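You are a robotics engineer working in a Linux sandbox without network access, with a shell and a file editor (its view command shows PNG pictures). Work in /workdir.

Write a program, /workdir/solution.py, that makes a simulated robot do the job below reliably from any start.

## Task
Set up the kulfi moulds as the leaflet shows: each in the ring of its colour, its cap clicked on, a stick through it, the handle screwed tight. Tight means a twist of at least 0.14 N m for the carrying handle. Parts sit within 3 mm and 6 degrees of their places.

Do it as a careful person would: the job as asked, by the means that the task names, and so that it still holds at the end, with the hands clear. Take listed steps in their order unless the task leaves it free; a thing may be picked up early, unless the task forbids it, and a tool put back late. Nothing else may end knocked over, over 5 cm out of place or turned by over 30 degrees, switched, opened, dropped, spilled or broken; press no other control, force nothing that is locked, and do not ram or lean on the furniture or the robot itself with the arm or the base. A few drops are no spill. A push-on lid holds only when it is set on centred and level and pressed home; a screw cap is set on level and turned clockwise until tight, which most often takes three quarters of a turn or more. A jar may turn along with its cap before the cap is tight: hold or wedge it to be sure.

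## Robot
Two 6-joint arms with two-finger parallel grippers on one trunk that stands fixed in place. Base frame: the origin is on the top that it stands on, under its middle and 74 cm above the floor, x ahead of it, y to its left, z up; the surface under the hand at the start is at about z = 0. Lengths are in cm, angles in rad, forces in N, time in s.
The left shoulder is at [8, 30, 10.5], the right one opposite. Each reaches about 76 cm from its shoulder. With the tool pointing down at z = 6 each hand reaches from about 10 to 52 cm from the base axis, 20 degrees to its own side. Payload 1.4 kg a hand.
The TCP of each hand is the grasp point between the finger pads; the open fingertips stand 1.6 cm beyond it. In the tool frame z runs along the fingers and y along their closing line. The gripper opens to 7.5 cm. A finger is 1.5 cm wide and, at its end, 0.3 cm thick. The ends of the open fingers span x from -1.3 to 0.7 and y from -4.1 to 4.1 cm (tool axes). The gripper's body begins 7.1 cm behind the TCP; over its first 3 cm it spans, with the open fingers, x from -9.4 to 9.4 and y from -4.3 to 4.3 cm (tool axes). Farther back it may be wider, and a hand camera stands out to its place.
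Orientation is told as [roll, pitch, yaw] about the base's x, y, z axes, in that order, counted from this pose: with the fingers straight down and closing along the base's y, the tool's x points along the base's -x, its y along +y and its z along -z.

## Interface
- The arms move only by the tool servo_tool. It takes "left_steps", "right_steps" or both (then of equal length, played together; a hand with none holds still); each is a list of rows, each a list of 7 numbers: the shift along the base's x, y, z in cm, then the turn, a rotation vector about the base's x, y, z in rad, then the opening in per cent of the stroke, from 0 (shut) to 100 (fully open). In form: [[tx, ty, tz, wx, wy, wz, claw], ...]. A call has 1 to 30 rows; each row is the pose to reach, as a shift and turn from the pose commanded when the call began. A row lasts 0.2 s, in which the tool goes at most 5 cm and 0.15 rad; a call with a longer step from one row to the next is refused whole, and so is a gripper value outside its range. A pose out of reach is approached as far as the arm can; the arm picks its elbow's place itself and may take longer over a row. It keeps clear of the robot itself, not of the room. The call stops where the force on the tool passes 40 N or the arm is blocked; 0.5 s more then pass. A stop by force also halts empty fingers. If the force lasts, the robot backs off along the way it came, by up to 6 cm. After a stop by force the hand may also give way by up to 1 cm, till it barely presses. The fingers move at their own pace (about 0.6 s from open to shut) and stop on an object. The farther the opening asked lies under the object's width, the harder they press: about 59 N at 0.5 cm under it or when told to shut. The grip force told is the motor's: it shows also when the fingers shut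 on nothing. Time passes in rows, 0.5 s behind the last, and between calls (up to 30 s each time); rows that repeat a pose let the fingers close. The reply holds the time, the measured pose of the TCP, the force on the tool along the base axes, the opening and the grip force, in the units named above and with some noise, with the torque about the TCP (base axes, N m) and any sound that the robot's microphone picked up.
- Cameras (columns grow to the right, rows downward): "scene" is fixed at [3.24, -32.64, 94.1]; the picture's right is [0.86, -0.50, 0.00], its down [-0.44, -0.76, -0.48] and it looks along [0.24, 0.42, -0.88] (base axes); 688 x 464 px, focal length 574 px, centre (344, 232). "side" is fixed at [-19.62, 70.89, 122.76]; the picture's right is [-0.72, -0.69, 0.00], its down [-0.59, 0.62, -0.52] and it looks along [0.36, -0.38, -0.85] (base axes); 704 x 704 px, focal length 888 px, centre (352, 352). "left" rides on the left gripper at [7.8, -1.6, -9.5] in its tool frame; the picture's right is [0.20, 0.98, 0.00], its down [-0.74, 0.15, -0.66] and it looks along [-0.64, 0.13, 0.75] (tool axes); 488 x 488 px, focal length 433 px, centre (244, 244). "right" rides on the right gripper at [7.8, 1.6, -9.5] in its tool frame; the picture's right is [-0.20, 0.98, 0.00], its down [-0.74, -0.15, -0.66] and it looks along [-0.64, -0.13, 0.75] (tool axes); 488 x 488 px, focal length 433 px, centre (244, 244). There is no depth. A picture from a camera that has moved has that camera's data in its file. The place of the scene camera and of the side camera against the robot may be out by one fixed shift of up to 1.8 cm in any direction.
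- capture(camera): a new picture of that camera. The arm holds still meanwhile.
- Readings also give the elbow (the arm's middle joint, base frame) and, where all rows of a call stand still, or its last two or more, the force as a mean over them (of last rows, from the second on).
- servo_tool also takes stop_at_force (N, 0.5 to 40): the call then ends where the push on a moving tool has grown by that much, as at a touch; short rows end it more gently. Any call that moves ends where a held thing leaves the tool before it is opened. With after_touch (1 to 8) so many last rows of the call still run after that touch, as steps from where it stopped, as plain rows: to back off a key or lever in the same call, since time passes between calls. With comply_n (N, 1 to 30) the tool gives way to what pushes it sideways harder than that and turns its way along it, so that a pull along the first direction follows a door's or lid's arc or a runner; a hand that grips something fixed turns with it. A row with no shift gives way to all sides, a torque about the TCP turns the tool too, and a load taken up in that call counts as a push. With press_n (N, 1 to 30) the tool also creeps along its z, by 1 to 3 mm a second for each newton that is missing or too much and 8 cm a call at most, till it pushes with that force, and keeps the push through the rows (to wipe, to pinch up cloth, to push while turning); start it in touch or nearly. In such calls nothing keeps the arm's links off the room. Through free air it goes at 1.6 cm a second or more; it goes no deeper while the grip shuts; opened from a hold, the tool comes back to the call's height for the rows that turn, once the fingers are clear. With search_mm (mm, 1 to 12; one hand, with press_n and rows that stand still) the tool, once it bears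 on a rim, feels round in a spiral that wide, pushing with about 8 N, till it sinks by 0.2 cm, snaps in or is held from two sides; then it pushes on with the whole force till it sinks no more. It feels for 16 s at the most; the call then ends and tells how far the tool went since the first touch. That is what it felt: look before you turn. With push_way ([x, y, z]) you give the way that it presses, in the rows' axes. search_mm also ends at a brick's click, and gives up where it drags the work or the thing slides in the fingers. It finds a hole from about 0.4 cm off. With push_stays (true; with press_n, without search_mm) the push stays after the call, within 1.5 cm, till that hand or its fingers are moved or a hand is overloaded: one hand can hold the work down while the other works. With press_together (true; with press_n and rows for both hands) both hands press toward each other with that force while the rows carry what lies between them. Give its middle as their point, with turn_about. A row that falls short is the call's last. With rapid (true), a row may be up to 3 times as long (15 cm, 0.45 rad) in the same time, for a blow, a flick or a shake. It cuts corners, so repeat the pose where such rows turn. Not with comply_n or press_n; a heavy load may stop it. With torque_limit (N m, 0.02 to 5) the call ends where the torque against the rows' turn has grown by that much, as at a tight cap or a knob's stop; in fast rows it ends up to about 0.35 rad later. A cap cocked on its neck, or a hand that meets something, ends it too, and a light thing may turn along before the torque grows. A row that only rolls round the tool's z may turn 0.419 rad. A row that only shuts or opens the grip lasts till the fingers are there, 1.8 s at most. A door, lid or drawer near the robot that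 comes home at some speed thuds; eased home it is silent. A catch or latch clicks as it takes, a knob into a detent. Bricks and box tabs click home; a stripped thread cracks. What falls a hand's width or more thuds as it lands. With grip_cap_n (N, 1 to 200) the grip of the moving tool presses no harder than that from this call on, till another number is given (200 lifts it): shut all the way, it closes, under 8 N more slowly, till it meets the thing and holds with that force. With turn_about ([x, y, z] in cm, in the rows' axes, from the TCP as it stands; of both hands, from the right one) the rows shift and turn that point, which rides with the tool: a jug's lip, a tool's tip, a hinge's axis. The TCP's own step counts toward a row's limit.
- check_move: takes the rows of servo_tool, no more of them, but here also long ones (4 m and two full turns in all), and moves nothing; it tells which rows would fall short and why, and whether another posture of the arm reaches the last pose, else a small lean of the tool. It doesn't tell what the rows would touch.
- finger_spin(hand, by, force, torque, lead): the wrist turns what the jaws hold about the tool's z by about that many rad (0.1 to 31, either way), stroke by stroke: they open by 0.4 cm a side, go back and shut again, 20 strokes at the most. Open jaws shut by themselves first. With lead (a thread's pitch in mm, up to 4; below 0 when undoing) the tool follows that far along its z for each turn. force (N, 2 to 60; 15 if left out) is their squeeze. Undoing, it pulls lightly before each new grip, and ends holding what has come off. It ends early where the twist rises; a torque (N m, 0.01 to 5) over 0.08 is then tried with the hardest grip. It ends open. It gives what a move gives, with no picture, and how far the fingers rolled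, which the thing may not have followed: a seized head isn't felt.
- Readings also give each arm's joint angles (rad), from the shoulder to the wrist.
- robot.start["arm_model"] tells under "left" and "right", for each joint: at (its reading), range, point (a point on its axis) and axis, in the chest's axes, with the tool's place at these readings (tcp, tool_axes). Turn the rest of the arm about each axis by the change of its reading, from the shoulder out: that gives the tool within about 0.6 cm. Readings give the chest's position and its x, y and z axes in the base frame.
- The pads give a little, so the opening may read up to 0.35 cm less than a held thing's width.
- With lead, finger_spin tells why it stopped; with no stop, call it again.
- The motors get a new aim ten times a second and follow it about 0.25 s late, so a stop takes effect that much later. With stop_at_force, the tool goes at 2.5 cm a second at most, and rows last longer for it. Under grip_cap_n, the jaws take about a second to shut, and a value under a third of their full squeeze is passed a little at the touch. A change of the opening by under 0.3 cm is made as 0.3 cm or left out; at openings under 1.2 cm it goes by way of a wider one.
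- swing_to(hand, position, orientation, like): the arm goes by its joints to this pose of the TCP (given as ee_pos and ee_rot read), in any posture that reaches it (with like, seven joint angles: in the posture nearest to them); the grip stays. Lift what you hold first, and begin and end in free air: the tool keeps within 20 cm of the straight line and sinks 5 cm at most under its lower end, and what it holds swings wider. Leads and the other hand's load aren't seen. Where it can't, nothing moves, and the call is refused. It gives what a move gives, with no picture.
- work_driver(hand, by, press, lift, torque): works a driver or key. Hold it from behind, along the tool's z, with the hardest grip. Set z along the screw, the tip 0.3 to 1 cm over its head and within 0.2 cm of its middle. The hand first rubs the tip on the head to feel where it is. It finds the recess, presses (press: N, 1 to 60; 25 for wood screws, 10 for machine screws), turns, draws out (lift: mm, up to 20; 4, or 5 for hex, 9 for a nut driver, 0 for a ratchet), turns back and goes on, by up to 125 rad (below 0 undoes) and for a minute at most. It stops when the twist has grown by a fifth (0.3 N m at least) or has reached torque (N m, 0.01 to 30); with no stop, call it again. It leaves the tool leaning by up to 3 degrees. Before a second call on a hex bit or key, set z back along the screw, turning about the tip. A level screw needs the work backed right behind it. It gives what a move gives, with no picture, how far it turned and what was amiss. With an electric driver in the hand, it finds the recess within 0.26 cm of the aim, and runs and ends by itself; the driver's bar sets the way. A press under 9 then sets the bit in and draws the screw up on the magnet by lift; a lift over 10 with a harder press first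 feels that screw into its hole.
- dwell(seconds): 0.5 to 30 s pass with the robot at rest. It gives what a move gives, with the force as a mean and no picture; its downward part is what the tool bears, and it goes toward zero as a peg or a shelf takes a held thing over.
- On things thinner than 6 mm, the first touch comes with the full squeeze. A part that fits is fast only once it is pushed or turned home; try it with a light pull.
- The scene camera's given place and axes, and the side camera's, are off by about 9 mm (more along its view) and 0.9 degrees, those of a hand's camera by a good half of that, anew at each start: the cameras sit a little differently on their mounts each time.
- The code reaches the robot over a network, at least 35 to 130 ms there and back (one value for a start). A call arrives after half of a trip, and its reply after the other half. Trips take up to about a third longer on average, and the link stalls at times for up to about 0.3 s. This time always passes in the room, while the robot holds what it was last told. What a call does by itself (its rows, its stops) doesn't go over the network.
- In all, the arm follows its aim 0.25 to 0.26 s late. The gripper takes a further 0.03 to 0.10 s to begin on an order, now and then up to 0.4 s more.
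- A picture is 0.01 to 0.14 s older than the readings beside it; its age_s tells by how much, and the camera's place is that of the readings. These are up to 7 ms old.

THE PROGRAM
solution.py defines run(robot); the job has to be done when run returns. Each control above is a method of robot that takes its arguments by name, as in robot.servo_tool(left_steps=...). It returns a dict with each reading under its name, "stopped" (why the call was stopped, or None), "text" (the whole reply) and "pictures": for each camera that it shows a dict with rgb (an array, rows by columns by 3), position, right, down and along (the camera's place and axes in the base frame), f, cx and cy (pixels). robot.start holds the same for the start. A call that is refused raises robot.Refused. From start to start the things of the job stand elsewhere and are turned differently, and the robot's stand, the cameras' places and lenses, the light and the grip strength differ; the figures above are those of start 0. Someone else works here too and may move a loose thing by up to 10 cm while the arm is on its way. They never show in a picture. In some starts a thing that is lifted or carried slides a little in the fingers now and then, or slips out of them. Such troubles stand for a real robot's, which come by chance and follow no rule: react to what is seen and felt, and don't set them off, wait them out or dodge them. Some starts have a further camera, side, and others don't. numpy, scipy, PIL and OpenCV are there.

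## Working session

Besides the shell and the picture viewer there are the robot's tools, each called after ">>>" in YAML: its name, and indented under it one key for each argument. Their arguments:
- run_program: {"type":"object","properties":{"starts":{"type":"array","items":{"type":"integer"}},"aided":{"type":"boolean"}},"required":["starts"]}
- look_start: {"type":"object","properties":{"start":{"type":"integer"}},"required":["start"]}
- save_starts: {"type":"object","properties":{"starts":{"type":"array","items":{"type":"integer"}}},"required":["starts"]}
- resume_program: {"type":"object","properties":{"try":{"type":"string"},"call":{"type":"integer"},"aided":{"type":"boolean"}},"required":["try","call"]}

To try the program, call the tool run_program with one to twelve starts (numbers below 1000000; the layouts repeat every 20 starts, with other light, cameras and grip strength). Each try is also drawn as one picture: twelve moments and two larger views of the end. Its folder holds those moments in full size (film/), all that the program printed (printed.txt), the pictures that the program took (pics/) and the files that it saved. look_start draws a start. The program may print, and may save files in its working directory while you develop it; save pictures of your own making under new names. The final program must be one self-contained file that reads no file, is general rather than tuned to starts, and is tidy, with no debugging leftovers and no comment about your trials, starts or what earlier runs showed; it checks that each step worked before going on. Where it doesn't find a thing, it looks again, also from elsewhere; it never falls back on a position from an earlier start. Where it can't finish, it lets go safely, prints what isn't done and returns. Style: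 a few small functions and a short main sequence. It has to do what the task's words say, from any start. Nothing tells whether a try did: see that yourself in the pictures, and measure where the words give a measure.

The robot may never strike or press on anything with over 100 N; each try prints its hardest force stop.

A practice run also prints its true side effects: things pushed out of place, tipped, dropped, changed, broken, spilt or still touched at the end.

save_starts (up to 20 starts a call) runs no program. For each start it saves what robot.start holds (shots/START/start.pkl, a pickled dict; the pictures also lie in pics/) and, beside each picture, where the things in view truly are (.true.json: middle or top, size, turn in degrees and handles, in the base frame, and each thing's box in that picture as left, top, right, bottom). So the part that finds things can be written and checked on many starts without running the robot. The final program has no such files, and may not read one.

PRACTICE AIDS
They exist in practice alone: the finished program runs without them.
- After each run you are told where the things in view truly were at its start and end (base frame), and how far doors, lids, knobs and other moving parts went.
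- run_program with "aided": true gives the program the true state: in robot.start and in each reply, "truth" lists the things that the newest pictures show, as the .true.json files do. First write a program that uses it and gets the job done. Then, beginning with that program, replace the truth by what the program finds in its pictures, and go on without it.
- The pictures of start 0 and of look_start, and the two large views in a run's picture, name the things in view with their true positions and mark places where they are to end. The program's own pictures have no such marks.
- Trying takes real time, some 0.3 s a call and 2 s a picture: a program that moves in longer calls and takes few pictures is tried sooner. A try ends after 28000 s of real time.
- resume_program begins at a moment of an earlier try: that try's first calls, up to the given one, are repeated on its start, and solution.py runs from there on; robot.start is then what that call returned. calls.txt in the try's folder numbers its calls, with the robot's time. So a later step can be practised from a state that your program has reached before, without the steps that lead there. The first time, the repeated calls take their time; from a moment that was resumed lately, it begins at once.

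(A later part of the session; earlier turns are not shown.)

```bash
cd /workdir && cat src/80_look.py dev/w2.py dev/w3.py dev/xq.py mk.sh dev/ev.sh
```

```text
# ---------------------------------------------------------------- looking round

# Until the table has been looked at, the arms keep above all that may stand on it and in front of where the leaflet may lean.
UNSEEN = [Solid(shift([30, 0, 0]), (200, 200, 15)), Solid(shift([38, 0, 0]) @ turn(1, LEAFLET_LEAN) @ shift([30, 0, 0]), (30, 200, 200))]
RANDOM = np.random.default_rng(0)
CLOSE_UPS = np.array([turn(2, heading * DEG) @ turn(1, (90 + dip) * DEG) @ turn(2, (90 + spin) * DEG) @ shift([0, 0.2 * distance, -distance])
                      for heading, dip, spin, distance in grid(np.arange(0, 360, 12), [5, 15, 25, 35, 45], [-40, -20, 0, 20, 40], [22, 26, 31, 37])])


class Hand(Arm):
    """An arm with its camera, the postures that it looks from, and what it holds (held is that part's pose in the tool frame)."""

    def __init__(self, robot, side):
        super().__init__(robot, side)
        self.camera, self.part, self.held = HandCamera(self), None, None
        self.parking = np.array([1.4 if side == "left" else -1.4, -0.4, 1.3, 1.1, 0, 0])
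        self.lookouts = RANDOM.uniform([-1.9, -1.1, 0.5, -0.3, -1.3, -1.9], [1.9, 1.2, 2.6, 1.45, 1.3, 1.9], (14000, 6))

    @property
    def load(self):
        return NO_BALLS if self.part is None else carried(self.held, self.part.balls)

    def check_grip(self):
        low, high = self.part.widths
        if not low < self.width < high:
            raise Failed(f"the {self.side} hand hasn't got the {self.part}")

    def holding(self, frame, height):
        """The tool pose, turned no more than need be, that has the held part at a height on a frame's axis."""
        now = inv(frame) @ self.pose @ self.held
        return frame @ shift(height * UP) @ inv(standing(pos(now), now[:3, 2])) @ now @ inv(self.held)

    def sight(self, points):
        """How well each point is seen from each lookout, from 0 to 1, and the way from it to the camera."""
        cameras = self.forward(self.lookouts) @ self.camera.mount
        local = apply(inv(cameras), points)
        across, down = np.moveaxis(local[..., :2] / np.maximum(local[..., 2:], 1), -1, 0)
        open_view = (abs(across) < 0.5) & (down > -0.5) & ((down < -0.14) | ((abs(across) < 0.23) & (down < 0.45)))
        return open_view * ((72 - np.linalg.norm(local, axis=-1)) / 27).clip(0, 1), pos(cameras)[:, None] - points

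    def sight_from_above(self, points):
        sight, ways = self.sight(points)
        return sight * ((unit(ways)[..., 2] - 0.4) / 0.4).clip(0, 1), ways[:, 0]


class Watcher:
    """The two hands and the fixed cameras, and the scene as they have seen it."""

    def __init__(self, robot):
        self.robot, self.scene = robot, Scene()
        self.hands = [Hand(robot, "left"), Hand(robot, "right")]
        self.corrections = {name: np.eye(4) for name in ("scene", "side") if name in robot.start["pictures"]}
        for hand in self.hands:
            hand.lookouts = hand.lookouts[self.room(hand).gaps(hand.lookouts, FULL_OPENING).min(-1) > 3.5]

    def other(self, hand):
        return self.hands[hand is self.hands[0]]

    def room(self, hand, *but, now=False):
        """What a hand has to keep clear of, now or once the other is parked."""
        known, other = UNSEEN + POLE if self.scene.spots is None else self.scene.solids(*but), self.other(hand)
        return Room(hand, known + arm_solids(other, other.q if now else other.parking))

    def move(self, hand, q, within=0.01):
        """Takes a hand through free air to joint angles q."""
        if abs(hand.q - q).max() > within:
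            hand.swing(self.room(hand, hand.part, now=True).route(q, hand.load, hand.lookouts))

    def park(self, hand):
        self.move(hand, hand.parking, 0.15)

    def travel(self, hand, q):
        self.park(self.other(hand))
        self.move(hand, q)

    def look(self, hand, picture=None):
        picture = picture or self.robot.capture(camera=hand.side)["pictures"][hand.side]
        view = hand.camera.view(picture, hand.width)
        other = self.other(hand)
        robot = POLE + arm_solids(hand, view.q)[:3] + arm_solids(other, other.q)[:-1]
        return view.without([solid.corners for solid in robot]).without([apply(other.pose, finger) for finger in hand_solids(other.width)], 8)

    def look_from(self, hand, q):
        self.travel(hand, q)
        return self.look(hand)

    def vantage(self, hand, tool, point):
        """The joint angles nearest to a tool pose at which the camera has a point well in sight."""
        steps = grid([0, 2, 4, 6, 9, 12], [0, 2, 4, 6], [0, 10, 20, 30, 40])
        ahead = unit((tool @ hand.camera.mount)[:3, 2] * [1, 1, 0])
        tools = shift(steps[:, 1:2] * UP - steps[:, :1] * ahead) @ tool @ turn(1, steps[:, 2] * DEG)
        q, (across, down, along) = hand.inverse(tools), apply(inv(tools @ hand.camera.mount), point[None])[:, 0].T
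        gaps = self.room(hand, hand.part).gaps(q, hand.width, hand.load).min(-1)
        costs = steps @ [1, 1, 0.25] + 200 * (-0.42 - down / along).clip(0) + 200 * (abs(across) / along - 0.35).clip(0)
        return q[np.where((joint_room(q) > 0.05) & (gaps >= min(gaps[0], 1.5)), costs, 1e3 + costs[0] + steps.sum(1)).argmin()]

    def watch(self, hand, point, *across):
        """Brings the other hand to where its camera has a clear, near view of a point by this one's fingers, square to some directions."""
        other, cameras = self.other(hand), shift(point) @ CLOSE_UPS
        q, ways = other.inverse(cameras @ inv(other.camera.mount)), pos(cameras) - point
        costs = 4 * ((unit(ways) @ np.transpose(across))**2).sum(1) + np.linalg.norm(ways, axis=1) / 15 + 0.15 * abs(q - other.q).sum(1) + 0.3 * (q[:, 4:]**2).sum(1)
        best = np.argsort(np.where(joint_room(q) > 0.08, costs, np.inf))[:600]
        best = best[(joint_room(q[best]) > 0.08) & (self.room(other, now=True).gaps(q[best], FULL_OPENING).min(-1) > 3)]
        if not len(best):
            raise Failed(f"the {other.side} hand can't get a view of the {hand.part}")
        rays = point + unit(ways[best])[:, None] * np.arange(3, 16, 0.5)[:, None]
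        hidden = 1 - np.min([solid.gap(rays).min(1) for solid in self.scene.things(hand.part)], 0).clip(0, 1.2)
        self.move(other, q[best[(costs[best] + 3 * hidden).argmin()]])

    def fixed_views(self):
        """Views from the fixed cameras, with the hands out of the way."""
        self.travel(self.hands[0], self.hands[0].parking)
        robot, views = POLE + [solid for hand in self.hands for solid in arm_solids(hand, hand.q)], {}
        for name, correction in self.corrections.items():
            picture = self.robot.capture(camera=name)["pictures"][name]
            views[name] = View(picture, correction @ camera_pose(picture)).without([solid.corners for solid in robot])
            views[name].grey = table_grey(views[name])
        return views

    def scan(self, points, need, most):
        """Yields views of some points, up to so many a hand, each time from the lookout that shows most of what is still needed."""
        sights = {hand: hand.sight_from_above(points) for hand in self.hands}
        suited = np.argmax([np.sort(sight, 0)[-8:].sum(0) + 0.01 * sight.sum(0) for sight, _ in sights.values()], 0)
        for hand in sorted(self.hands, key=lambda hand: abs(hand.q - hand.parking).max() < 0.15):
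            sight, eyes = sights[hand]
            own, fresh = need * (suited == self.hands.index(hand)), RANDOM.uniform(0.7, 1, len(eyes))
            enough = 0.015 * (need**2).sum()
            for _ in range(most):
                gains = (np.minimum(sight, own) * own).sum(1) * fresh
                if gains.max() <= enough:
                    break
                best = (gains / (6 + abs(hand.lookouts - hand.q).sum(1))).argmax()
                view = self.look_from(hand, hand.lookouts[best])
                own = (own - sight[best] * sample(view.free, view.pixels(points)).clip(0.3)).clip(0)
                fresh *= (np.linalg.norm(eyes - eyes[best], axis=1) / 12).clip(0, 1)
                yield view

    def spot_stand(self, view, low=(0, -50), high=(60, 50)):
        """The stand's fit in a view, or None."""
        guess, score = Overhead([view], low, high).stand(self.scene.tops)
        fit = self.scene.fit_stand(view, guess) if score > 1.3 else None
        return fit if fit and fit.support > 0.65 and fit.seen > 120 else None

    def locate_stand(self):
        """Finds the stand roughly, with a fixed camera or else with the hands'."""
        points = grid(np.arange(20, 48, 4.0), np.arange(-36, 37, 4.0), [5])
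        for views in (self.fixed_views().values(), self.scan(points, np.full(len(points), 2.0), 8)):
            for fit in filter(None, map(self.spot_stand, views)):
                return self.scene.move_stand(fit.pose)
        raise Failed("the stand is nowhere to be seen")

    def sight_stand(self, hand):
        """Looks at the stand in postures that differ as much as they can."""
        sight, variety, sightings = hand.sight_from_above(apply(self.scene.stand, 1.3 * RING_PLACES + 5 * UP))[0].mean(1), 2.5, []
        for _ in range(10):
            q = hand.lookouts[(sight**1.5 * variety * RANDOM.uniform(0.8, 1, len(sight))).argmax()]
            variety = np.minimum(variety, np.linalg.norm((hand.lookouts - q) * [1, 1, 1, 1.5, 1.5, 1], axis=1))
            view = self.look_from(hand, q)
            sightings.append((view, self.spot_stand(view, pos(self.scene.stand) - 22, pos(self.scene.stand) + 22)))
            if sum(fit is not None for _, fit in sightings) == 6:
                break
        return [(view, fit) for view, fit in sightings if fit]

    def calibrate(self, hand, anchored):
        """Calibrates a hand on the stand, which keeps its known place if anchored and not moved. Returns the views taken."""
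        for _ in range(3):
            sightings = self.sight_stand(hand)
            if len(sightings) >= 4:
                stand, misfits = hand.camera.calibrate(sightings, level(sightings[-1][1].pose), 6)
                if anchored and np.linalg.norm(difference(stand, self.scene.stand) * [1, 1, 1, 0, 0, 30]) < 1.5:
                    stand, misfits = hand.camera.calibrate(sightings, self.scene.stand, 0.05)
                if np.sort(misfits)[-2] < 10 and misfits[-1] < 25:
                    self.scene.move_stand(stand)
                    return [self.look(hand, view.picture) for view, _ in sightings]
            self.locate_stand()
        raise Failed(f"the {hand.side} hand's camera can't be calibrated")

    def get_ready(self):
        """Raises the hands, calibrates all cameras on the stand and maps the table."""
        for hand in self.hands:
            frame = shift(pos(hand.pose)) @ turn(2, hand.q[0])
            hand.line(frame @ shift([-1, 0, 11]) @ turn(1, -27 * DEG) @ inv(frame) @ hand.pose, 2.5)
        self.locate_stand()
        first, second = sorted(self.hands, key=lambda hand: np.linalg.norm(pos(hand.base) - pos(self.scene.stand)))
        views = self.calibrate(first, False) + self.calibrate(second, True)
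        views += self.scan(*self.unseen(views), 8)
        for name, view in self.fixed_views().items():
            fit = self.spot_stand(view)
            if fit:
                self.corrections[name] = self.scene.stand @ inv(fit.pose)
                view.pose = self.corrections[name] @ view.pose
                views.append(view)
        self.scene.map_fixtures(self.overhead(views))
        self.find(self.scene.moulds + self.scene.caps + [self.scene.handle], views)

    def overhead(self, views):
        y = pos(self.scene.stand)[1]
        return Overhead(views, (-4, y - 58), (68, y + 58))

    def unseen(self, views):
        """Points of the table where parts may lie, and how many more good looks each needs."""
        overhead = self.overhead(views)
        points = overhead.places[::6, ::6] + 3 * UP
        looks = overhead.map("table", 3)[::6, ::6, 1] if views else 0 * points[..., 0]
        robot = POLE + [solid for hand in self.hands for solid in arm_solids(hand, hand.q)[:2]]
        open_ground = np.min([solid.gap(points - 2.8 * UP) for solid in robot + self.scene.things(*self.scene.parts)], 0) > 1
        wanted = open_ground & (abs(points[..., 0] - 28) < 27) & (abs(points[..., 1] - pos(self.scene.stand)[1] - 3) < 46)
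        return points[wanted], (1.5 - looks[wanted]).clip(0)

    def find(self, parts, views):
        """Finds parts in some views, and takes more views for those that are missing or doubtful."""
        for least in (0.58, 0.52, 0.46, 0.42):
            overhead, doubts = self.overhead(views), []
            for part in sorted(parts, key=lambda part: part.shade == "white"):
                fit = self.scene.search(part, overhead, 6 if part.shade == "white" else 3) if views else None
                part.pose = fit.pose if fit and fit.merit > least else None
                doubts += [apply(fit.pose, part.shape.core)[1]] if fit and 0.25 < fit.merit <= least else []
            parts = [part for part in parts if part.pose is None]
            if not parts:
                return
            points, need = self.unseen(views)
            if len(doubts) < len(parts):
                views = views + list(self.scan(points, need + 0.3, 5))
            if doubts:
                views = views + list(self.scan(np.array(doubts), np.full(len(doubts), 1.8), 4))
_map=Scene.map_fixtures
def _m(s,o): VIEWS['survey']=[keepview(v) for v in o.views];_map(s,o)
Scene.map_fixtures=_m
_search=Scene.search
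def _s(s,p,o,*a):
    f=_search(s,p,o,*a);ev('search',p,len(o.views),f and round(f.merit,2),f and err(placed(p,f.pose)));return f
Scene.search=_s
_cal=HandCamera.calibrate
def _c(s,*a):
    r=_cal(s,*a);ev('cal',s.arm.side,pos(r[0]),r[1].round(1),TRUTH.get('kulfi stand',{}).get('centre'));return r
HandCamera.calibrate=_c
def shapename(shape):
    for n,x in list(globals().items()):
        if x is shape: return n
        if isinstance(x,type) and getattr(x,'top',None) is shape: return n+'.top'
    return '?'
def mark(kind,shape,shade,guess,v,slack,f):
    MARKS.append(dict(kind=kind,view=keepview(v),shape=shapename(shape),shade=shade,guess=guess,slack=slack,pose=f.pose,support=f.support,seen=f.seen,merit=getattr(f,'filled',0),uv=v.pixels(apply(f.pose,shape.outline(pos(inv(f.pose)@v.pose))[0])).astype(np.float32)))
    ev(kind,shapename(shape),shade,f'f{getattr(f,"filled",0):.2f} s{f.support:.2f} n{f.seen}',f.x[:3],(f.x[3:6]/DEG).round(1))
Fit.__init__=_fit
_lc=look_closely
def look_closely(shape,shade,guess,views,slack):
    f=_lc(shape,shade,guess,views,slack)
    for view in views: mark('fit',shape,shade,guess,view,slack,f)
    return f
_fs=Scene.fit_stand
def _f(s,view,guess,*a):
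    f=_fs(s,view,guess,*a);seated=[p for p in s.moulds+s.caps+s.sticks if p.done]
    shape=Group([RING]*6+[PLATE]+[p.top for p in seated],[*RING_PLACES,(0,0,0)]+[RING_PLACES[p.ring]+p.rest*UP for p in seated])
    mark('fit',shape,'stand',guess,view,a,f);return f
Scene.fit_stand=_f
def wrap(cls,name,after=None):
    f=getattr(cls,name)
    def g(s,*a,**k):
        r=f(s,*a,**k);ev('.'+name,*(after(s,r,*a) if after else ()));return r
    setattr(cls,name,g)
def tiltof(P): return round(np.arccos(min(1,abs(P[2,2])))/DEG)
wrap(Job,'take',lambda s,r,m,*a:(m.part,m.hand.side,'cost',round(m.cost,1),'tilt',tiltof(m.hand.pose),'w',m.hand.width,'held',pos(inv(m.hand.held))))
wrap(Job,'spot',lambda s,r,h,p,*a:(p,err(p)))
wrap(Job,'find_seat',lambda s,r,h,*a:(h.q,'tilt',tiltof(h.pose)))
wrap(Job,'let_go')
wrap(Job,'watch',lambda s,r,h,p,*a:(pos(s.other(h).pose@s.other(h).camera.mount)-p,))
wrap(Job,'straighten',lambda s,r,p:(p,))
wrap(Arm,'settle',lambda s,r,g,p=(0,0,0):(difference(g@shift(p),s.pose@shift(p))*[1,1,1,57,57,57],s.force))
def findstate(robot):
    import glob
    best=(9,);qs=[Arm(robot,side).q for side in('left','right')]
    for f in sorted(glob.glob('/workdir/runs/*/states.pkl'))[::-1][:40]:
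        S=pickle.load(open(f,'rb'))
        for st in S:
            e=abs(st['time']-robot.start['time_s'])*.05+max(abs(q-d['q']).max() for q,d in zip(qs,st['hands']))
            if e<best[0]-1e-6: best=(e,S,st,f)
    ev('state',best[0],best[3],best[2]['time'],robot.start['time_s'])
    if best[0]>.15: raise RuntimeError('no state')
    return best[1:3]
def restore(robot):
    S,st=findstate(robot);C0[0]=st['call'];NOW[0]=st['time']
    job=Job.__new__(Job);job.robot=robot;sc=job.scene=Scene();job.corrections=st['corr']
    sc.stand,sc.spots=st['stand'],st['spots']
    for n in('boards','fixtures','clutter'): setattr(sc,n,[Solid(*x) for x in st[n]])
    for p,d in zip(sc.parts,st['parts']): vars(p).update(d)
    job.hands=[]
    for side,d,d0 in zip(('left','right'),st['hands'],S[0]['hands']):
        h=Hand.__new__(Hand);Arm.__init__(h,robot,side);c=h.camera=HandCamera.__new__(HandCamera);c.arm=h;c.mount,c.told,c.grey=d['mount'],d['told'],d['grey']
        h.base,h.offset,h.aim,h.opening,h.held,h.lookouts=d['base'],d['offset'],d['aim'],d['opening'],d['held'],d0['lookouts']
        h.part=None if d['part'] is None else sc.parts[d['part']];h.parking=np.array([1.4 if side=='left' else -1.4,-.4,1.3,1.1,0,0]);job.hands.append(h)
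    return job
def report(job):
    st=TRUTH.get('kulfi stand');out=[]
    print(len(PICS),'pics',len(CALLS),'calls',round(NOW[0]),'s; not done:',[str(p) for p in job.scene.parts if not p.done])

_nm=next_move
def next_move(job,parts):
    t=time.process_time();move=_nm(job,parts);ev('MOVE',len(STATES)-1,'call',STATES[-1]['call'],move.part,move.hand.side,round(move.cost,1),move.goal is not None and pos(move.goal),round(time.process_time()-t,1));return move
_fi=Failed.__init__
def _fail(s,*a): ev('FAILED',*a);_fi(s,*a)
Failed.__init__=_fail
def work(robot):
    if robot.start['time_s']>1: job=restore(robot)
    else: job=Job(robot)
    sc=job.scene
    try:
        if sc.spots is None: job.get_ready()
        if not any(p.done for p in sc.caps):
            job.install(sc.moulds);job.lay_out_handle()
        if not any(p.done for p in sc.sticks): job.install(sc.caps)
        job.install(sc.sticks);job.install([sc.handle])
    except Failed as e: print('Stopped:',e)
    finally: checkpoint(job);job.finish();print(len(PICS),'pics',len(CALLS),'calls')


# ---------------------------------------------------------------- development harness
import pickle,time,os,traceback,io,sys,types
np.set_printoptions(precision=2,suppress=True,linewidth=200)
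PICS=[];CALLS=[];MARKS=[];VIEWS={};TRUTH={};EVENTS=[]
def ev(*a):
    t=' '.join(str(x) for x in a);EVENTS.append(f"c{len(CALLS)+C0[0]} p{len(PICS)-1} t{NOW[0]:.0f} {t}")
NOW=[0];C0=[0]
class Proxy:
    def __init__(s,r): s._r=r;s.start=r.start;s.Refused=r.Refused;s.last=r.start;s.truth(r.start)
    def truth(s,o):
        for t in o.get('truth') or []:
            if 'stick' not in t['name']: TRUTH[t['name']]=dict(t,at=len(PICS))
        if o.get('truth'): TRUTH['sticks']=[t for t in o['truth'] if 'stick' in t['name']]
    def __getattr__(s,n):
        if n.startswith('__'): raise AttributeError(n)
        def f(**k):
            o=getattr(s._r,n)(**k);CALLS.append((n,k,{a:b for a,b in o.items() if a!='pictures'}));NOW[0]=o.get('time_s',NOW[0])
            if n=='capture':
                p=o['pictures'][k['camera']];p['n']=len(PICS);s.truth(o)
                PICS.append(dict(cam=k['camera'],pic={a:b for a,b in p.items() if a!='rgb'},read={a:b for a,b in s.last.items() if a not in('pictures','truth','text','arm_model')},truth=o.get('truth'),call=len(CALLS)+C0[0]))
            else:
                s.last=o
                extra=[l for l in o['text'].split('\n') if l and not l.startswith(('left_','right_','chest','time_s','left joints','right joints'))]
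                if extra or o['stopped']: ev('##',o['stopped'],extra)
            return o
        return f
def keepview(v):
    n=v.picture.get('n')
    return None if n is None else dict(n=n,pose=v.pose.copy(),grey=v.grey,free=np.packbits(v.free>.5))
_fit=Fit.__init__
def _logfit(s,shape,guess,views,*a,**k):
    _fit(s,shape,guess,views,*a,**k)
    if len(views)==1 and views[0].image.shape[2]==3 and 'n' in views[0].picture:
        v=views[0];name=[n for n,x in globals().items() if x is shape]
        MARKS.append(dict(view=keepview(v),shape=name[0] if name else '?',guess=guess,pose=s.pose,support=s.support,seen=s.seen,uv=v.pixels(apply(s.pose,shape.outline(pos(inv(s.pose)@v.pose))[0])).astype(np.float32)))
Fit.__init__=_logfit
def dumpstate(job):
    sc=job.scene;so=lambda L:[(x.pose,x.half,x.radius,x.least) for x in L]
    return dict(stand=sc.stand,boards=so(sc.boards),fixtures=so(sc.fixtures),clutter=so(sc.clutter),spots=sc.spots,parts=[dict(vars(p)) for p in sc.parts],corr=dict(job.corrections),
        hands=[dict(base=h.base,offset=h.offset,q=h.q,aim=h.aim,opening=h.opening,width=h.width,held=h.held,part=None if h.part is None else sc.parts.index(h.part),mount=h.camera.mount,told=h.camera.told,grey=h.camera.grey,lookouts=h.lookouts if not STATES else None) for h in job.hands],time=NOW[0],call=len(CALLS)+C0[0],npic=len(PICS))
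STATES=[]
def checkpoint(job): STATES.append(dumpstate(job))
def save(): pickle.dump(STATES,open('states.pkl','wb'));pickle.dump(dict(pics=PICS,calls=CALLS,marks=MARKS,states=STATES,views=VIEWS),open('log.pkl','wb'));open('events.txt','w').write('\n'.join(EVENTS)+'\n')
def truename(p): return p.shade+{'Mould':' kulfi mould','Cap':' mould cap'}.get(type(p).__name__,'?')
def err(p):
    t=TRUTH.get(truename(p))
    if p.pose is None: return 'NONE'
    return '' if not t else f"e{(p.middle-t['centre']).round(2)} {np.arccos(min(1,p.pose[2,2]))/DEG:.0f}/{t['tilt']:.0f}"
def run(robot):
    robot=Proxy(robot);t0=time.process_time()
    try: work(robot)
    except Exception: ev(traceback.format_exc());print(traceback.format_exc()[-900:])
    finally: ev('cpu',round(time.process_time()-t0));save()
#!/bin/bash
cd /workdir; cat src/[1-8]*.py dev/xq.py "$@" > solution.py
#!/bin/bash
# ev.sh run [grep-v pattern]
grep -a -v -E "${2:-settle|let_go}" /workdir/runs/$1/events.txt | grep -a -E '^c[0-9]' | cut -d' ' -f2,4- | sed 's/\[ */[/g; s/  */ /g' | cut -c1-${3:-130}
```

```bash
cd /workdir && cat src/40_vision.py
```

```text
# ---------------------------------------------------------------- pictures

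def camera_pose(picture):
    pose = shift(picture["position"])
    pose[:3, :3] = Rotation.from_matrix(np.array([picture["right"], picture["down"], picture["along"]]).T).as_matrix()
    return pose


def sample(image, uv):
    """The image at pixel places; 0 outside it."""
    flat = uv.reshape(-1, 2).astype(np.float32)
    rows = np.pad(flat, ((0, 256 - len(flat) % 256), (0, 0))).reshape(-1, 256, 2)
    values = cv2.remap(image, rows, None, cv2.INTER_LINEAR).reshape((-1,) + image.shape[2:])
    return values[:len(flat)].reshape(uv.shape[:-1] + image.shape[2:])


COLOURS = ["pink", "blue", "orange", "white", "yellow", "green"]     # the rings' order, counter-clockwise
SHADES = {  # lines in the plane of log(red / green) and log(blue / green), counted from the grey of the fingers
    "pink": [(0.12, 0.22), (0.5, 0.3), (0.8, 0.42), (0.55, 0.1)], "blue": [(-0.22, 0.38), (-0.9, 0.85)],
    "orange": [(0.36, -0.18), (0.55, -0.65), (0.75, -1.4), (1.1, -0.5)], "white": [(-0.06, 0.14), (0, 0), (0.07, -0.08)],
    "yellow": [(0, -0.55), (0.2, -0.9), (0.25, -2.2)], "green": [(-0.42, -0.28), (-1, -0.85), (-0.45, -0.7)],
    "wood": [(0.09, -0.17), (0.2, -0.32), (0.32, -0.45)], "table": [(-0.2, 0.04), (-0.145, 0), (-0.1, -0.12)], "red": [(0.72, -0.03), (1.1, -0.03)]}


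def shade_table():
    cells = grid(np.arange(-125, 125), np.arange(-125, 125)) * 0.02
    gaps = np.array([np.min([np.linalg.norm(cells - p, axis=1) for a, b in zip(line, line[1:]) for p in np.linspace(a, b, 12)], 0) for line in SHADES.values()])
    odds = np.exp((gaps.min(0) - gaps) / 0.025)
    return dict(zip(SHADES, (odds / odds.sum(0)).astype(np.float32).reshape(-1, 250, 250)))


SHADE_TABLE = shade_table()


def chroma(rgb):
    logs = np.log(rgb + np.float32(10))
    return logs[..., ::2] - logs[..., 1:2]


class View:
    """A picture, the pose of its camera, and the part of it that nothing known hides."""

    def __init__(self, picture, pose, grey=0):
        self.picture, self.rgb, self.pose, self.f = picture, np.asarray(picture["rgb"]), pose, picture["f"]
        self.centre = np.array([picture["cx"], picture["cy"]]) - 0.5
        self.image = cv2.GaussianBlur(5 * (self.rgb + np.float32(4))**0.7, (0, 0), 0.85)
        self.grey, self.tints = grey, {}
        self.free = np.pad(np.ones(np.array(self.rgb.shape[:2]) - 4, np.float32), 2)

    def pixels(self, points):
        local = (points - pos(self.pose)) @ self.pose[:3, :3]
        return self.centre + self.f * local[..., :2] / np.maximum(local[..., 2:], 0.3)

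    def tint(self, name):
        """How well each pixel matches one of the SHADES; white takes in all greys."""
        if not self.tints:
            smooth = cv2.blur(self.rgb.astype(np.float32), (3, 3))
            cells = tuple(np.moveaxis(np.clip((chroma(smooth) - self.grey) / 0.02 + 125.5, 0, 249).astype(int), -1, 0))
            self.tints.update({shade: table[cells] for shade, table in SHADE_TABLE.items()})
            glare = self.tints["table"] * (smooth[..., 0] > 240) * (smooth[..., 2] < 235)
            self.tints["table"], self.tints["wood"] = self.tints["table"] - glare, self.tints["wood"] + glare
        if name == "upright" and name not in self.tints:
            self.tints[name] = self.upright_lines()
        return self.tints[name]

    def upright_lines(self):
        """How strongly each pixel lies on a thin upright line."""
        rays = np.dstack([(np.dstack(np.indices(self.free.shape)[::-1]) - self.centre) / self.f, np.ones_like(self.free)])
        along = unit(self.pose[2, :2] - rays[..., :2] * self.pose[2, 2]).astype(np.float32)[..., None]
        down, right = np.gradient(self.image, axis=(0, 1))
        lines = np.linalg.norm(right * along[:, :, 1] - down * along[:, :, 0], axis=2) - np.linalg.norm(right * along[:, :, 0] + down * along[:, :, 1], axis=2)
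        return np.tanh(cv2.GaussianBlur(lines, (0, 0), 2.5).clip(0) / 5)

    def tinted(self, *names):
        """This view with nothing in it but the match to some shades."""
        view = copy.copy(self)
        view.image = 60 * cv2.GaussianBlur(sum(self.tint(name) for name in names), (0, 0), 1.5)[..., None]
        return view

    def without(self, solids, margin=3):
        """This view with convex solids, each given by points, blanked out."""
        view = copy.copy(self)
        view.free = self.free.copy()
        for points in solids:
            points = points[(points - pos(self.pose)) @ self.pose[:3, 2] > 1]
            if len(points) > 2:
                hull = cv2.convexHull(self.pixels(points).round().astype(np.int32))
                cv2.fillConvexPoly(view.free, hull, 0)
                cv2.polylines(view.free, [hull], True, 0, 2 * margin + 1)
        return view

    def edges(self, points, tangents, reach, slip=0):
        """For points of an outline: how far off the best edge lies (px), its strength, whether it is in sight, and the way searched."""
        uv = self.pixels(points)
        along = unit(self.pixels(points + 0.01 * tangents) - uv)
        across = along[:, ::-1] * [1, -1]
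        steps = np.arange(-reach - 1.5, reach + 1.6, 0.5)
        lines = (uv + slip)[:, None] + across[:, None] * steps[:, None]
        profile = sum(sample(self.image, lines + k * along[:, None]) for k in (-1.5, 0, 1.5)) / 3
        clear = sample(self.free, lines) > 0.9
        slope = np.linalg.norm(profile[:, 4:] - profile[:, :-4], axis=2)
        before, here, after, steps = slope[:, :-2], slope[:, 1:-1], slope[:, 2:], steps[3:-3]
        strength = (here >= before) * (here > after) * (clear[:, 6:] & clear[:, :-6]) * here**2 / (here**2 + 36)
        best = np.arange(len(uv)), (strength * here**0.25 * np.exp(-0.7 * (steps / reach)**2)).argmax(1)
        fine = 0.25 * (before - after)[best] / np.minimum((before + after - 2 * here)[best], -1e-3)
        seen = clear[:, clear.shape[1] // 2]
        return steps[best[1]] + np.clip(fine, -0.5, 0.5), strength[best] * seen, seen, across


def circle(radius, height, n=0):
    """Points and tangents of a circle about the z axis."""
    angles = np.linspace(0, 2 * np.pi, n or 14 + int(10 * radius), endpoint=False)
    c, s = np.cos(angles), np.sin(angles)
    return np.stack([np.c_[radius * c, radius * s, height + 0 * c], np.c_[-s, c, 0 * c]])


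def segment(a, b, n=0):
    """Points and tangents of a straight edge."""
    a, b = np.asarray(a, float), np.asarray(b, float)
    n = n or 2 + int(np.linalg.norm(b - a) / 0.4)
    return np.stack([a + np.linspace(0, 1, n + 2)[1:-1, None] * (b - a), np.tile(unit(b - a), (n, 1))])


class Turned:
    """A thing made of cones (radius, height, radius, height) along its z axis, and the circles on it that show as edges.

    A circle is (radius, height), or with two more numbers the arc that faces the eye by at least and at most so much.
    """

    def __init__(self, cones, circles):
        self.cones = np.reshape(cones, (-1, 4))
        lines = [circle(r, h) for r, h, *_ in circles]
        self.circles = np.concatenate(lines, 1)
        self.facing = np.vstack([np.tile(c[2:] or (-1, 1), (line.shape[1], 1)) for c, line in zip(circles, lines)])
        self.length = max(c[1] for c in circles)
        low = self.cones[:, 1].min(initial=self.length)
        self.core, self.size = np.outer(low + np.array([0.2, 0.55, 0.9]) * (self.length - low), UP), 0.55 * self.length + 1.5
        self.sight = np.linspace(0.05, 1, 20)**2 * (self.length + 3) + 0.1
        self.flesh = np.vstack([self.core] + [circle(0.6 * (a + share * (b - a)), low + share * (high - low), 6)[0]
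                                              for a, low, b, high in self.cones for share in np.linspace(0, 1, 4 + int(high - low))[1:-1]])

    def solids(self, pose):
        cuts = [np.linspace(cone[:2], cone[2:], 2 + int(abs(cone[2] - cone[0]) > 0.7)) for cone in self.cones]
        return [Solid(pose @ shift((low + high) / 2 * UP), (0, 0, (high - low) / 2), max(a, b)) for cut in cuts for (a, low), (b, high) in zip(cut, cut[1:])]

    @property
    def silhouette(self):
        shape = copy.copy(self)
        shape.sight = np.r_[self.sight, -self.sight]
        return shape

    def inside(self, points, margin=0.0):
        x, y, z = np.moveaxis(points, -1, 0)
        within = [(abs(z - (low + high) / 2) < (high - low) / 2 + margin) & (np.hypot(x, y) < np.interp(z, [low, high], [a, b]) + margin)
                  for a, low, b, high in self.cones]
        return np.any(within + [z > np.inf], 0)

    def outline(self, eye):
        facing = (unit(self.circles[0] * [1, 1, 0]) * unit(eye - self.circles[0] * UP)).sum(1)
        lines = [self.circles[:, (facing >= self.facing[:, 0]) & (facing <= self.facing[:, 1])]]
        for a, low, b, high in self.cones:
            cosine = (a + (b - a) * (eye[2] - low) / (high - low)) / np.hypot(*eye[:2])
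            if abs(cosine) < 1 and high - low > 0.5:
                for angle in np.arctan2(eye[1], eye[0]) + np.array([-1, 1]) * np.arccos(cosine):
                    lines.append(segment([a, 0, low], [b, 0, high]) @ turn(2, -angle)[:3, :3])
        lines = np.concatenate(lines, 1)
        return lines[:, ~self.inside(lines[0][:, None] + unit(eye - lines[0])[:, None] * self.sight[:, None], -0.015).any(1)]


class Group:
    """Shapes at fixed places, which hide one another."""

    def __init__(self, shapes, places):
        self.members = list(zip(shapes, np.array(places, float)))
        self.core, self.size = shapes[0].core, np.linalg.norm(places, axis=1).max() + 1

    def inside(self, points, margin=0.0):
        return np.any([shape.inside(points - place, margin) for shape, place in self.members], 0)

    def outline(self, eye):
        lines = np.concatenate([shape.outline(eye - place) + [[place], [0 * place]] for shape, place in self.members], 1)
        return lines[:, ~self.inside(lines[0][:, None] + unit(eye - lines[0])[:, None] * np.linspace(0.3, 3.3, 16)[:, None]**2, -0.03).any(1)]


class Edged:
    """A thing with a fixed outline."""

    def __init__(self, lines):
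        self.lines = np.concatenate(lines, 1)

    def outline(self, eye):
        return self.lines


class Slab(Edged):
    """A flat rectangle at some height."""

    def __init__(self, half, top):
        corners = np.array([[1, 1, 1], [-1, 1, 1], [-1, -1, 1], [1, -1, 1], [1, 1, 1]]) * [*half, top]
        super().__init__([segment(a, b, 30) for a, b in zip(corners, corners[1:])])
        self.half, self.core, self.size = np.array(half), top * UP[None], np.hypot(*half)

    def inside(self, points, margin=0.0):
        return (abs(points[..., :2]) < self.half + margin).all(-1)


class Fit:
    """The pose of a shape that best matches the edges in some views.

    slack: how far it may lie from the guess, along and about the base's axes. slip: how far a view may be off (px).
    support: the share of its outline in sight that has an edge. seen: how many points of the outline are in sight.
    """

    def __init__(self, shape, guess, views, slack, reaches=(8, 6, 4, 3, 2, 2), slip=0.01, start=None):
        prior = np.r_[slack, np.full(2 * len(views), slip)]**-2.0
        x = self.x = np.zeros(len(prior)) if start is None else start.copy()
        for reach in reaches:
            self.pose = nudged(guess, x)
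            slopes, offsets, strengths, seen = map(np.concatenate, zip(*[self.measure(shape, views, k, reach, x) for k in range(len(views))]))
            step, scale = np.zeros(len(x)), reach
            for _ in range(5):
                weights = strengths / (1 + ((offsets - slopes @ step) / scale)**2)**2 / (0.25 * reach)**2
                information = slopes.T @ (slopes * weights[:, None]) + np.diag(prior)
                step = np.linalg.solve(information, slopes.T @ (weights * offsets) - prior * x)
                scale = max(0.75 * scale, 0.45 * reach)
            x += step
        self.pose = nudged(guess, x)
        self.spread = np.linalg.inv(information)[:6, :6]
        self.seen = seen.sum()
        self.support = (strengths * np.exp(-0.5 * (offsets - slopes @ step)**2)).sum() / max(self.seen, 1)

    def measure(self, shape, views, k, reach, x):
        view = views[k]
        points, tangents = shape.outline(pos(inv(self.pose) @ view.pose)) @ self.pose[:3, :3].T
        offsets, strengths, seen, across = view.edges(points + pos(self.pose), tangents, reach, x[6 + 2 * k:8 + 2 * k])
        moved = view.pixels(points + pos(self.pose) + 1e-3 * np.eye(4, 3)[:, None])
        pull = ((moved[:3] - moved[3]) * across).sum(-1).T / 1e-3
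        slopes = np.zeros((len(points), len(x)))
        slopes[:, :3], slopes[:, 3:6], slopes[:, 6 + 2 * k:8 + 2 * k] = pull, np.cross(points, pull), across
        return slopes, offsets, strengths, seen
```

>>> run_program:
  starts: [28,0]
  aided: true

```text
start 28: the program ran to its end; ended at 14344 s after 6434 calls; force stops 0; side effects: none; picture: runs/027_start28/film.png
truly, at the start (base frame, cm): kulfi stand middle [33.0, 21.0, 3.3], turned -90.0 degrees; yellow kulfi mould middle [25.5, 37.2, 5.3], turned -31.0 degrees; bamboo stick middle [40.7, 1.5, 7.7], turned 90.0 degrees; green kulfi mould middle [20.0, 56.4, 5.3], turned 5.0 degrees; bamboo stick middle [40.7, -3.5, 7.7], turned 90.0 degrees; pink kulfi mould middle [36.9, 37.2, 5.3], turned 118.0 degrees; bamboo stick middle [40.7, -8.5, 7.7], turned 90.0 degrees; blue kulfi mould middle [42.5, 50.2, 5.3], turned -7.0 degrees; bamboo stick middle [44.7, 1.5, 7.7], turned 90.0 degrees; orange kulfi mould middle [16.3, 33.1, 4.4], turned 165.0 degrees; bamboo stick middle [44.7, -3.5, 7.7], turned 90.0 degrees; white kulfi mould middle [29.4, 53.8, 5.3], turned -81.0 degrees; bamboo stick middle [44.7, -8.5, 7.7], turned 90.0 degrees; yellow mould cap middle [3.9, -9.8, 1.0], turned 38.0 degrees; green mould cap middle [33.1, -13.5, 1.9], turned 130.0 degrees; pink mould cap middle [17.4, -2.7, 1.8], turned 100.0 degrees
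truly, at the end (base frame, cm): kulfi stand middle [32.9, 21.1, 3.3], turned -89.0 degrees; yellow kulfi mould middle [33.0, 14.1, 5.1], turned -88.0 degrees; bamboo stick middle [40.7, 1.5, 7.7], turned 90.0 degrees; green kulfi mould middle [39.1, 17.7, 5.1], turned -61.0 degrees; bamboo stick middle [40.7, -3.5, 7.7], turned 90.0 degrees; pink kulfi mould middle [38.9, 24.6, 5.1], turned 117.0 degrees; bamboo stick middle [40.7, -8.5, 7.7], turned 90.0 degrees; blue kulfi mould middle [32.7, 28.1, 5.2], turned -33.0 degrees; bamboo stick middle [44.7, 1.5, 7.7], turned 90.0 degrees; orange kulfi mould middle [26.7, 24.4, 5.1], turned 164.0 degrees; bamboo stick middle [44.7, -3.5, 7.7], turned 90.0 degrees; white kulfi mould middle [26.9, 17.6, 5.1], turned -159.0 degrees; bamboo stick middle [44.7, -8.5, 7.7], turned 90.0 degrees; yellow mould cap middle [35.3, 18.5, 7.3], turned -133.0 degrees; green mould cap middle [39.1, 17.7, 9.7], turned 131.0 degrees; pink mould cap middle [38.9, 24.6, 9.7], turned -117.0 degrees
Trying again: the yellow cap doesn't go in
Trying again: the place for the blue cap can't be made out
Trying again: the place for the blue cap can't be made out
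Trying again: the place for the blue cap can't be made out
Trying again: the place for the blue cap can't be made out
Trying again: the place for the blue cap can't be made out
Trying again: the place for the blue cap can't be made out
Trying again: the place for the blue cap can't be made out
Trying again: the place for the blue cap can't be made out
Trying again: the place for the blue cap can't be made out
Trying again: the place for the blue cap can't be made out
Trying again: the place for the blue cap can't be made out
Trying again: the place for the blue cap can't be made out
Trying again: the place for the blue cap can't be made out
Trying again: the place for the blue cap can't be made out
Trying again: the place for the blue cap can't be made out
Trying again: the place for the blue cap can't be made out
Trying again: the place for the blue cap can't be made out
Trying again: the place for the blue cap can't be made out
Trying again: the place for the blue cap can't be made out
Trying again: the place for the blue cap can't be made out
Trying again: the place for the blue cap can't be made out
Stopped: not every cap could be put in its place
Not done: blue cap, yellow cap, stick, stick, stick, stick, stick, stick, handle
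2606 pics 6434 calls

start 0: the program ran to its end; ended at 4195 s after 2132 calls; force stops 0; side effects: none; picture: runs/027_start0/film.png
truly, at the start (base frame, cm): kulfi stand middle [33.0, 21.0, 3.3], turned -90.0 degrees; yellow kulfi mould middle [29.4, 38.2, 5.3], turned -112.0 degrees; bamboo stick middle [40.7, 1.5, 7.7], turned 90.0 degrees; green kulfi mould middle [13.4, 55.9, 1.7], turned -94.0 degrees; bamboo stick middle [40.7, -3.5, 7.7], turned 90.0 degrees; pink kulfi mould middle [42.9, 55.9, 5.3], turned -45.0 degrees; bamboo stick middle [40.7, -8.5, 7.7], turned 90.0 degrees; blue kulfi mould middle [21.4, 40.7, 5.3], turned 90.0 degrees; bamboo stick middle [44.7, 1.5, 7.7], turned 90.0 degrees; orange kulfi mould middle [37.6, 48.6, 5.3], turned 76.0 degrees; bamboo stick middle [44.7, -3.5, 7.7], turned 90.0 degrees; white kulfi mould middle [21.0, 47.2, 5.3], turned -135.0 degrees; bamboo stick middle [44.7, -8.5, 7.7], turned 90.0 degrees; yellow mould cap middle [7.6, -13.7, 1.0], turned 6.0 degrees; green mould cap middle [47.5, -15.4, 1.4], turned -58.0 degrees; pink mould cap middle [21.7, -3.5, 1.9], turned 90.0 degrees
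truly, at the end (base frame, cm): kulfi stand middle [33.0, 21.0, 3.3], turned -90.0 degrees; yellow kulfi mould middle [33.1, 14.0, 5.1], turned -108.0 degrees; bamboo stick middle [40.7, 1.4, 7.7], turned 89.0 degrees; green kulfi mould middle [39.1, 17.5, 5.1], turned 103.0 degrees; bamboo stick middle [40.7, -3.6, 7.7], turned 90.0 degrees; pink kulfi mould middle [38.9, 24.5, 5.1], turned -43.0 degrees; bamboo stick middle [40.6, -8.6, 7.7], turned 90.0 degrees; blue kulfi mould middle [32.9, 28.0, 5.2], turned 42.0 degrees; bamboo stick middle [44.7, 1.3, 7.7], turned 89.0 degrees; orange kulfi mould middle [26.8, 24.5, 5.2], turned 91.0 degrees; bamboo stick middle [44.7, -3.7, 7.7], turned 90.0 degrees; white kulfi mould middle [26.9, 17.5, 5.1], turned 114.0 degrees; bamboo stick middle [44.6, -8.7, 7.7], turned 90.0 degrees; yellow mould cap middle [33.1, 14.0, 9.7], turned 87.0 degrees; green mould cap middle [39.1, 17.5, 9.7], turned 99.0 degrees; pink mould cap middle [38.9, 24.5, 9.7], turned 90.0 degrees
Trying again: the stand is nowhere to be seen
Trying again: the stand is nowhere to be seen
Trying again: the stand is nowhere to be seen
Trying again: the stand is nowhere to be seen
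Trying again: the stand is nowhere to be seen
Trying again: the stand is nowhere to be seen
Trying again: the blue cap isn't where it was
Trying again: the green cap can't be taken as planned
Trying again: the green cap can't be put there as it is held
Trying again: the green cap can't be taken as planned
Trying again: the green cap can't be put there as it is held
Trying again: the green cap can't be taken as planned
Trying again: the green cap can't be put there as it is held
Trying again: the green cap isn't where it was
Trying again: the green cap can't be taken as planned
Trying again: the blue cap is nowhere to be seen
Trying again: the blue cap is nowhere to be seen
Trying again: the blue cap is nowhere to be seen
Trying again: the blue cap is nowhere to be seen
Trying again: the blue cap is nowhere to be seen
Stopped: not every cap could be put in its place
Not done: blue cap, stick, stick, stick, stick, stick, stick, handle
729 pics 2132 calls
```

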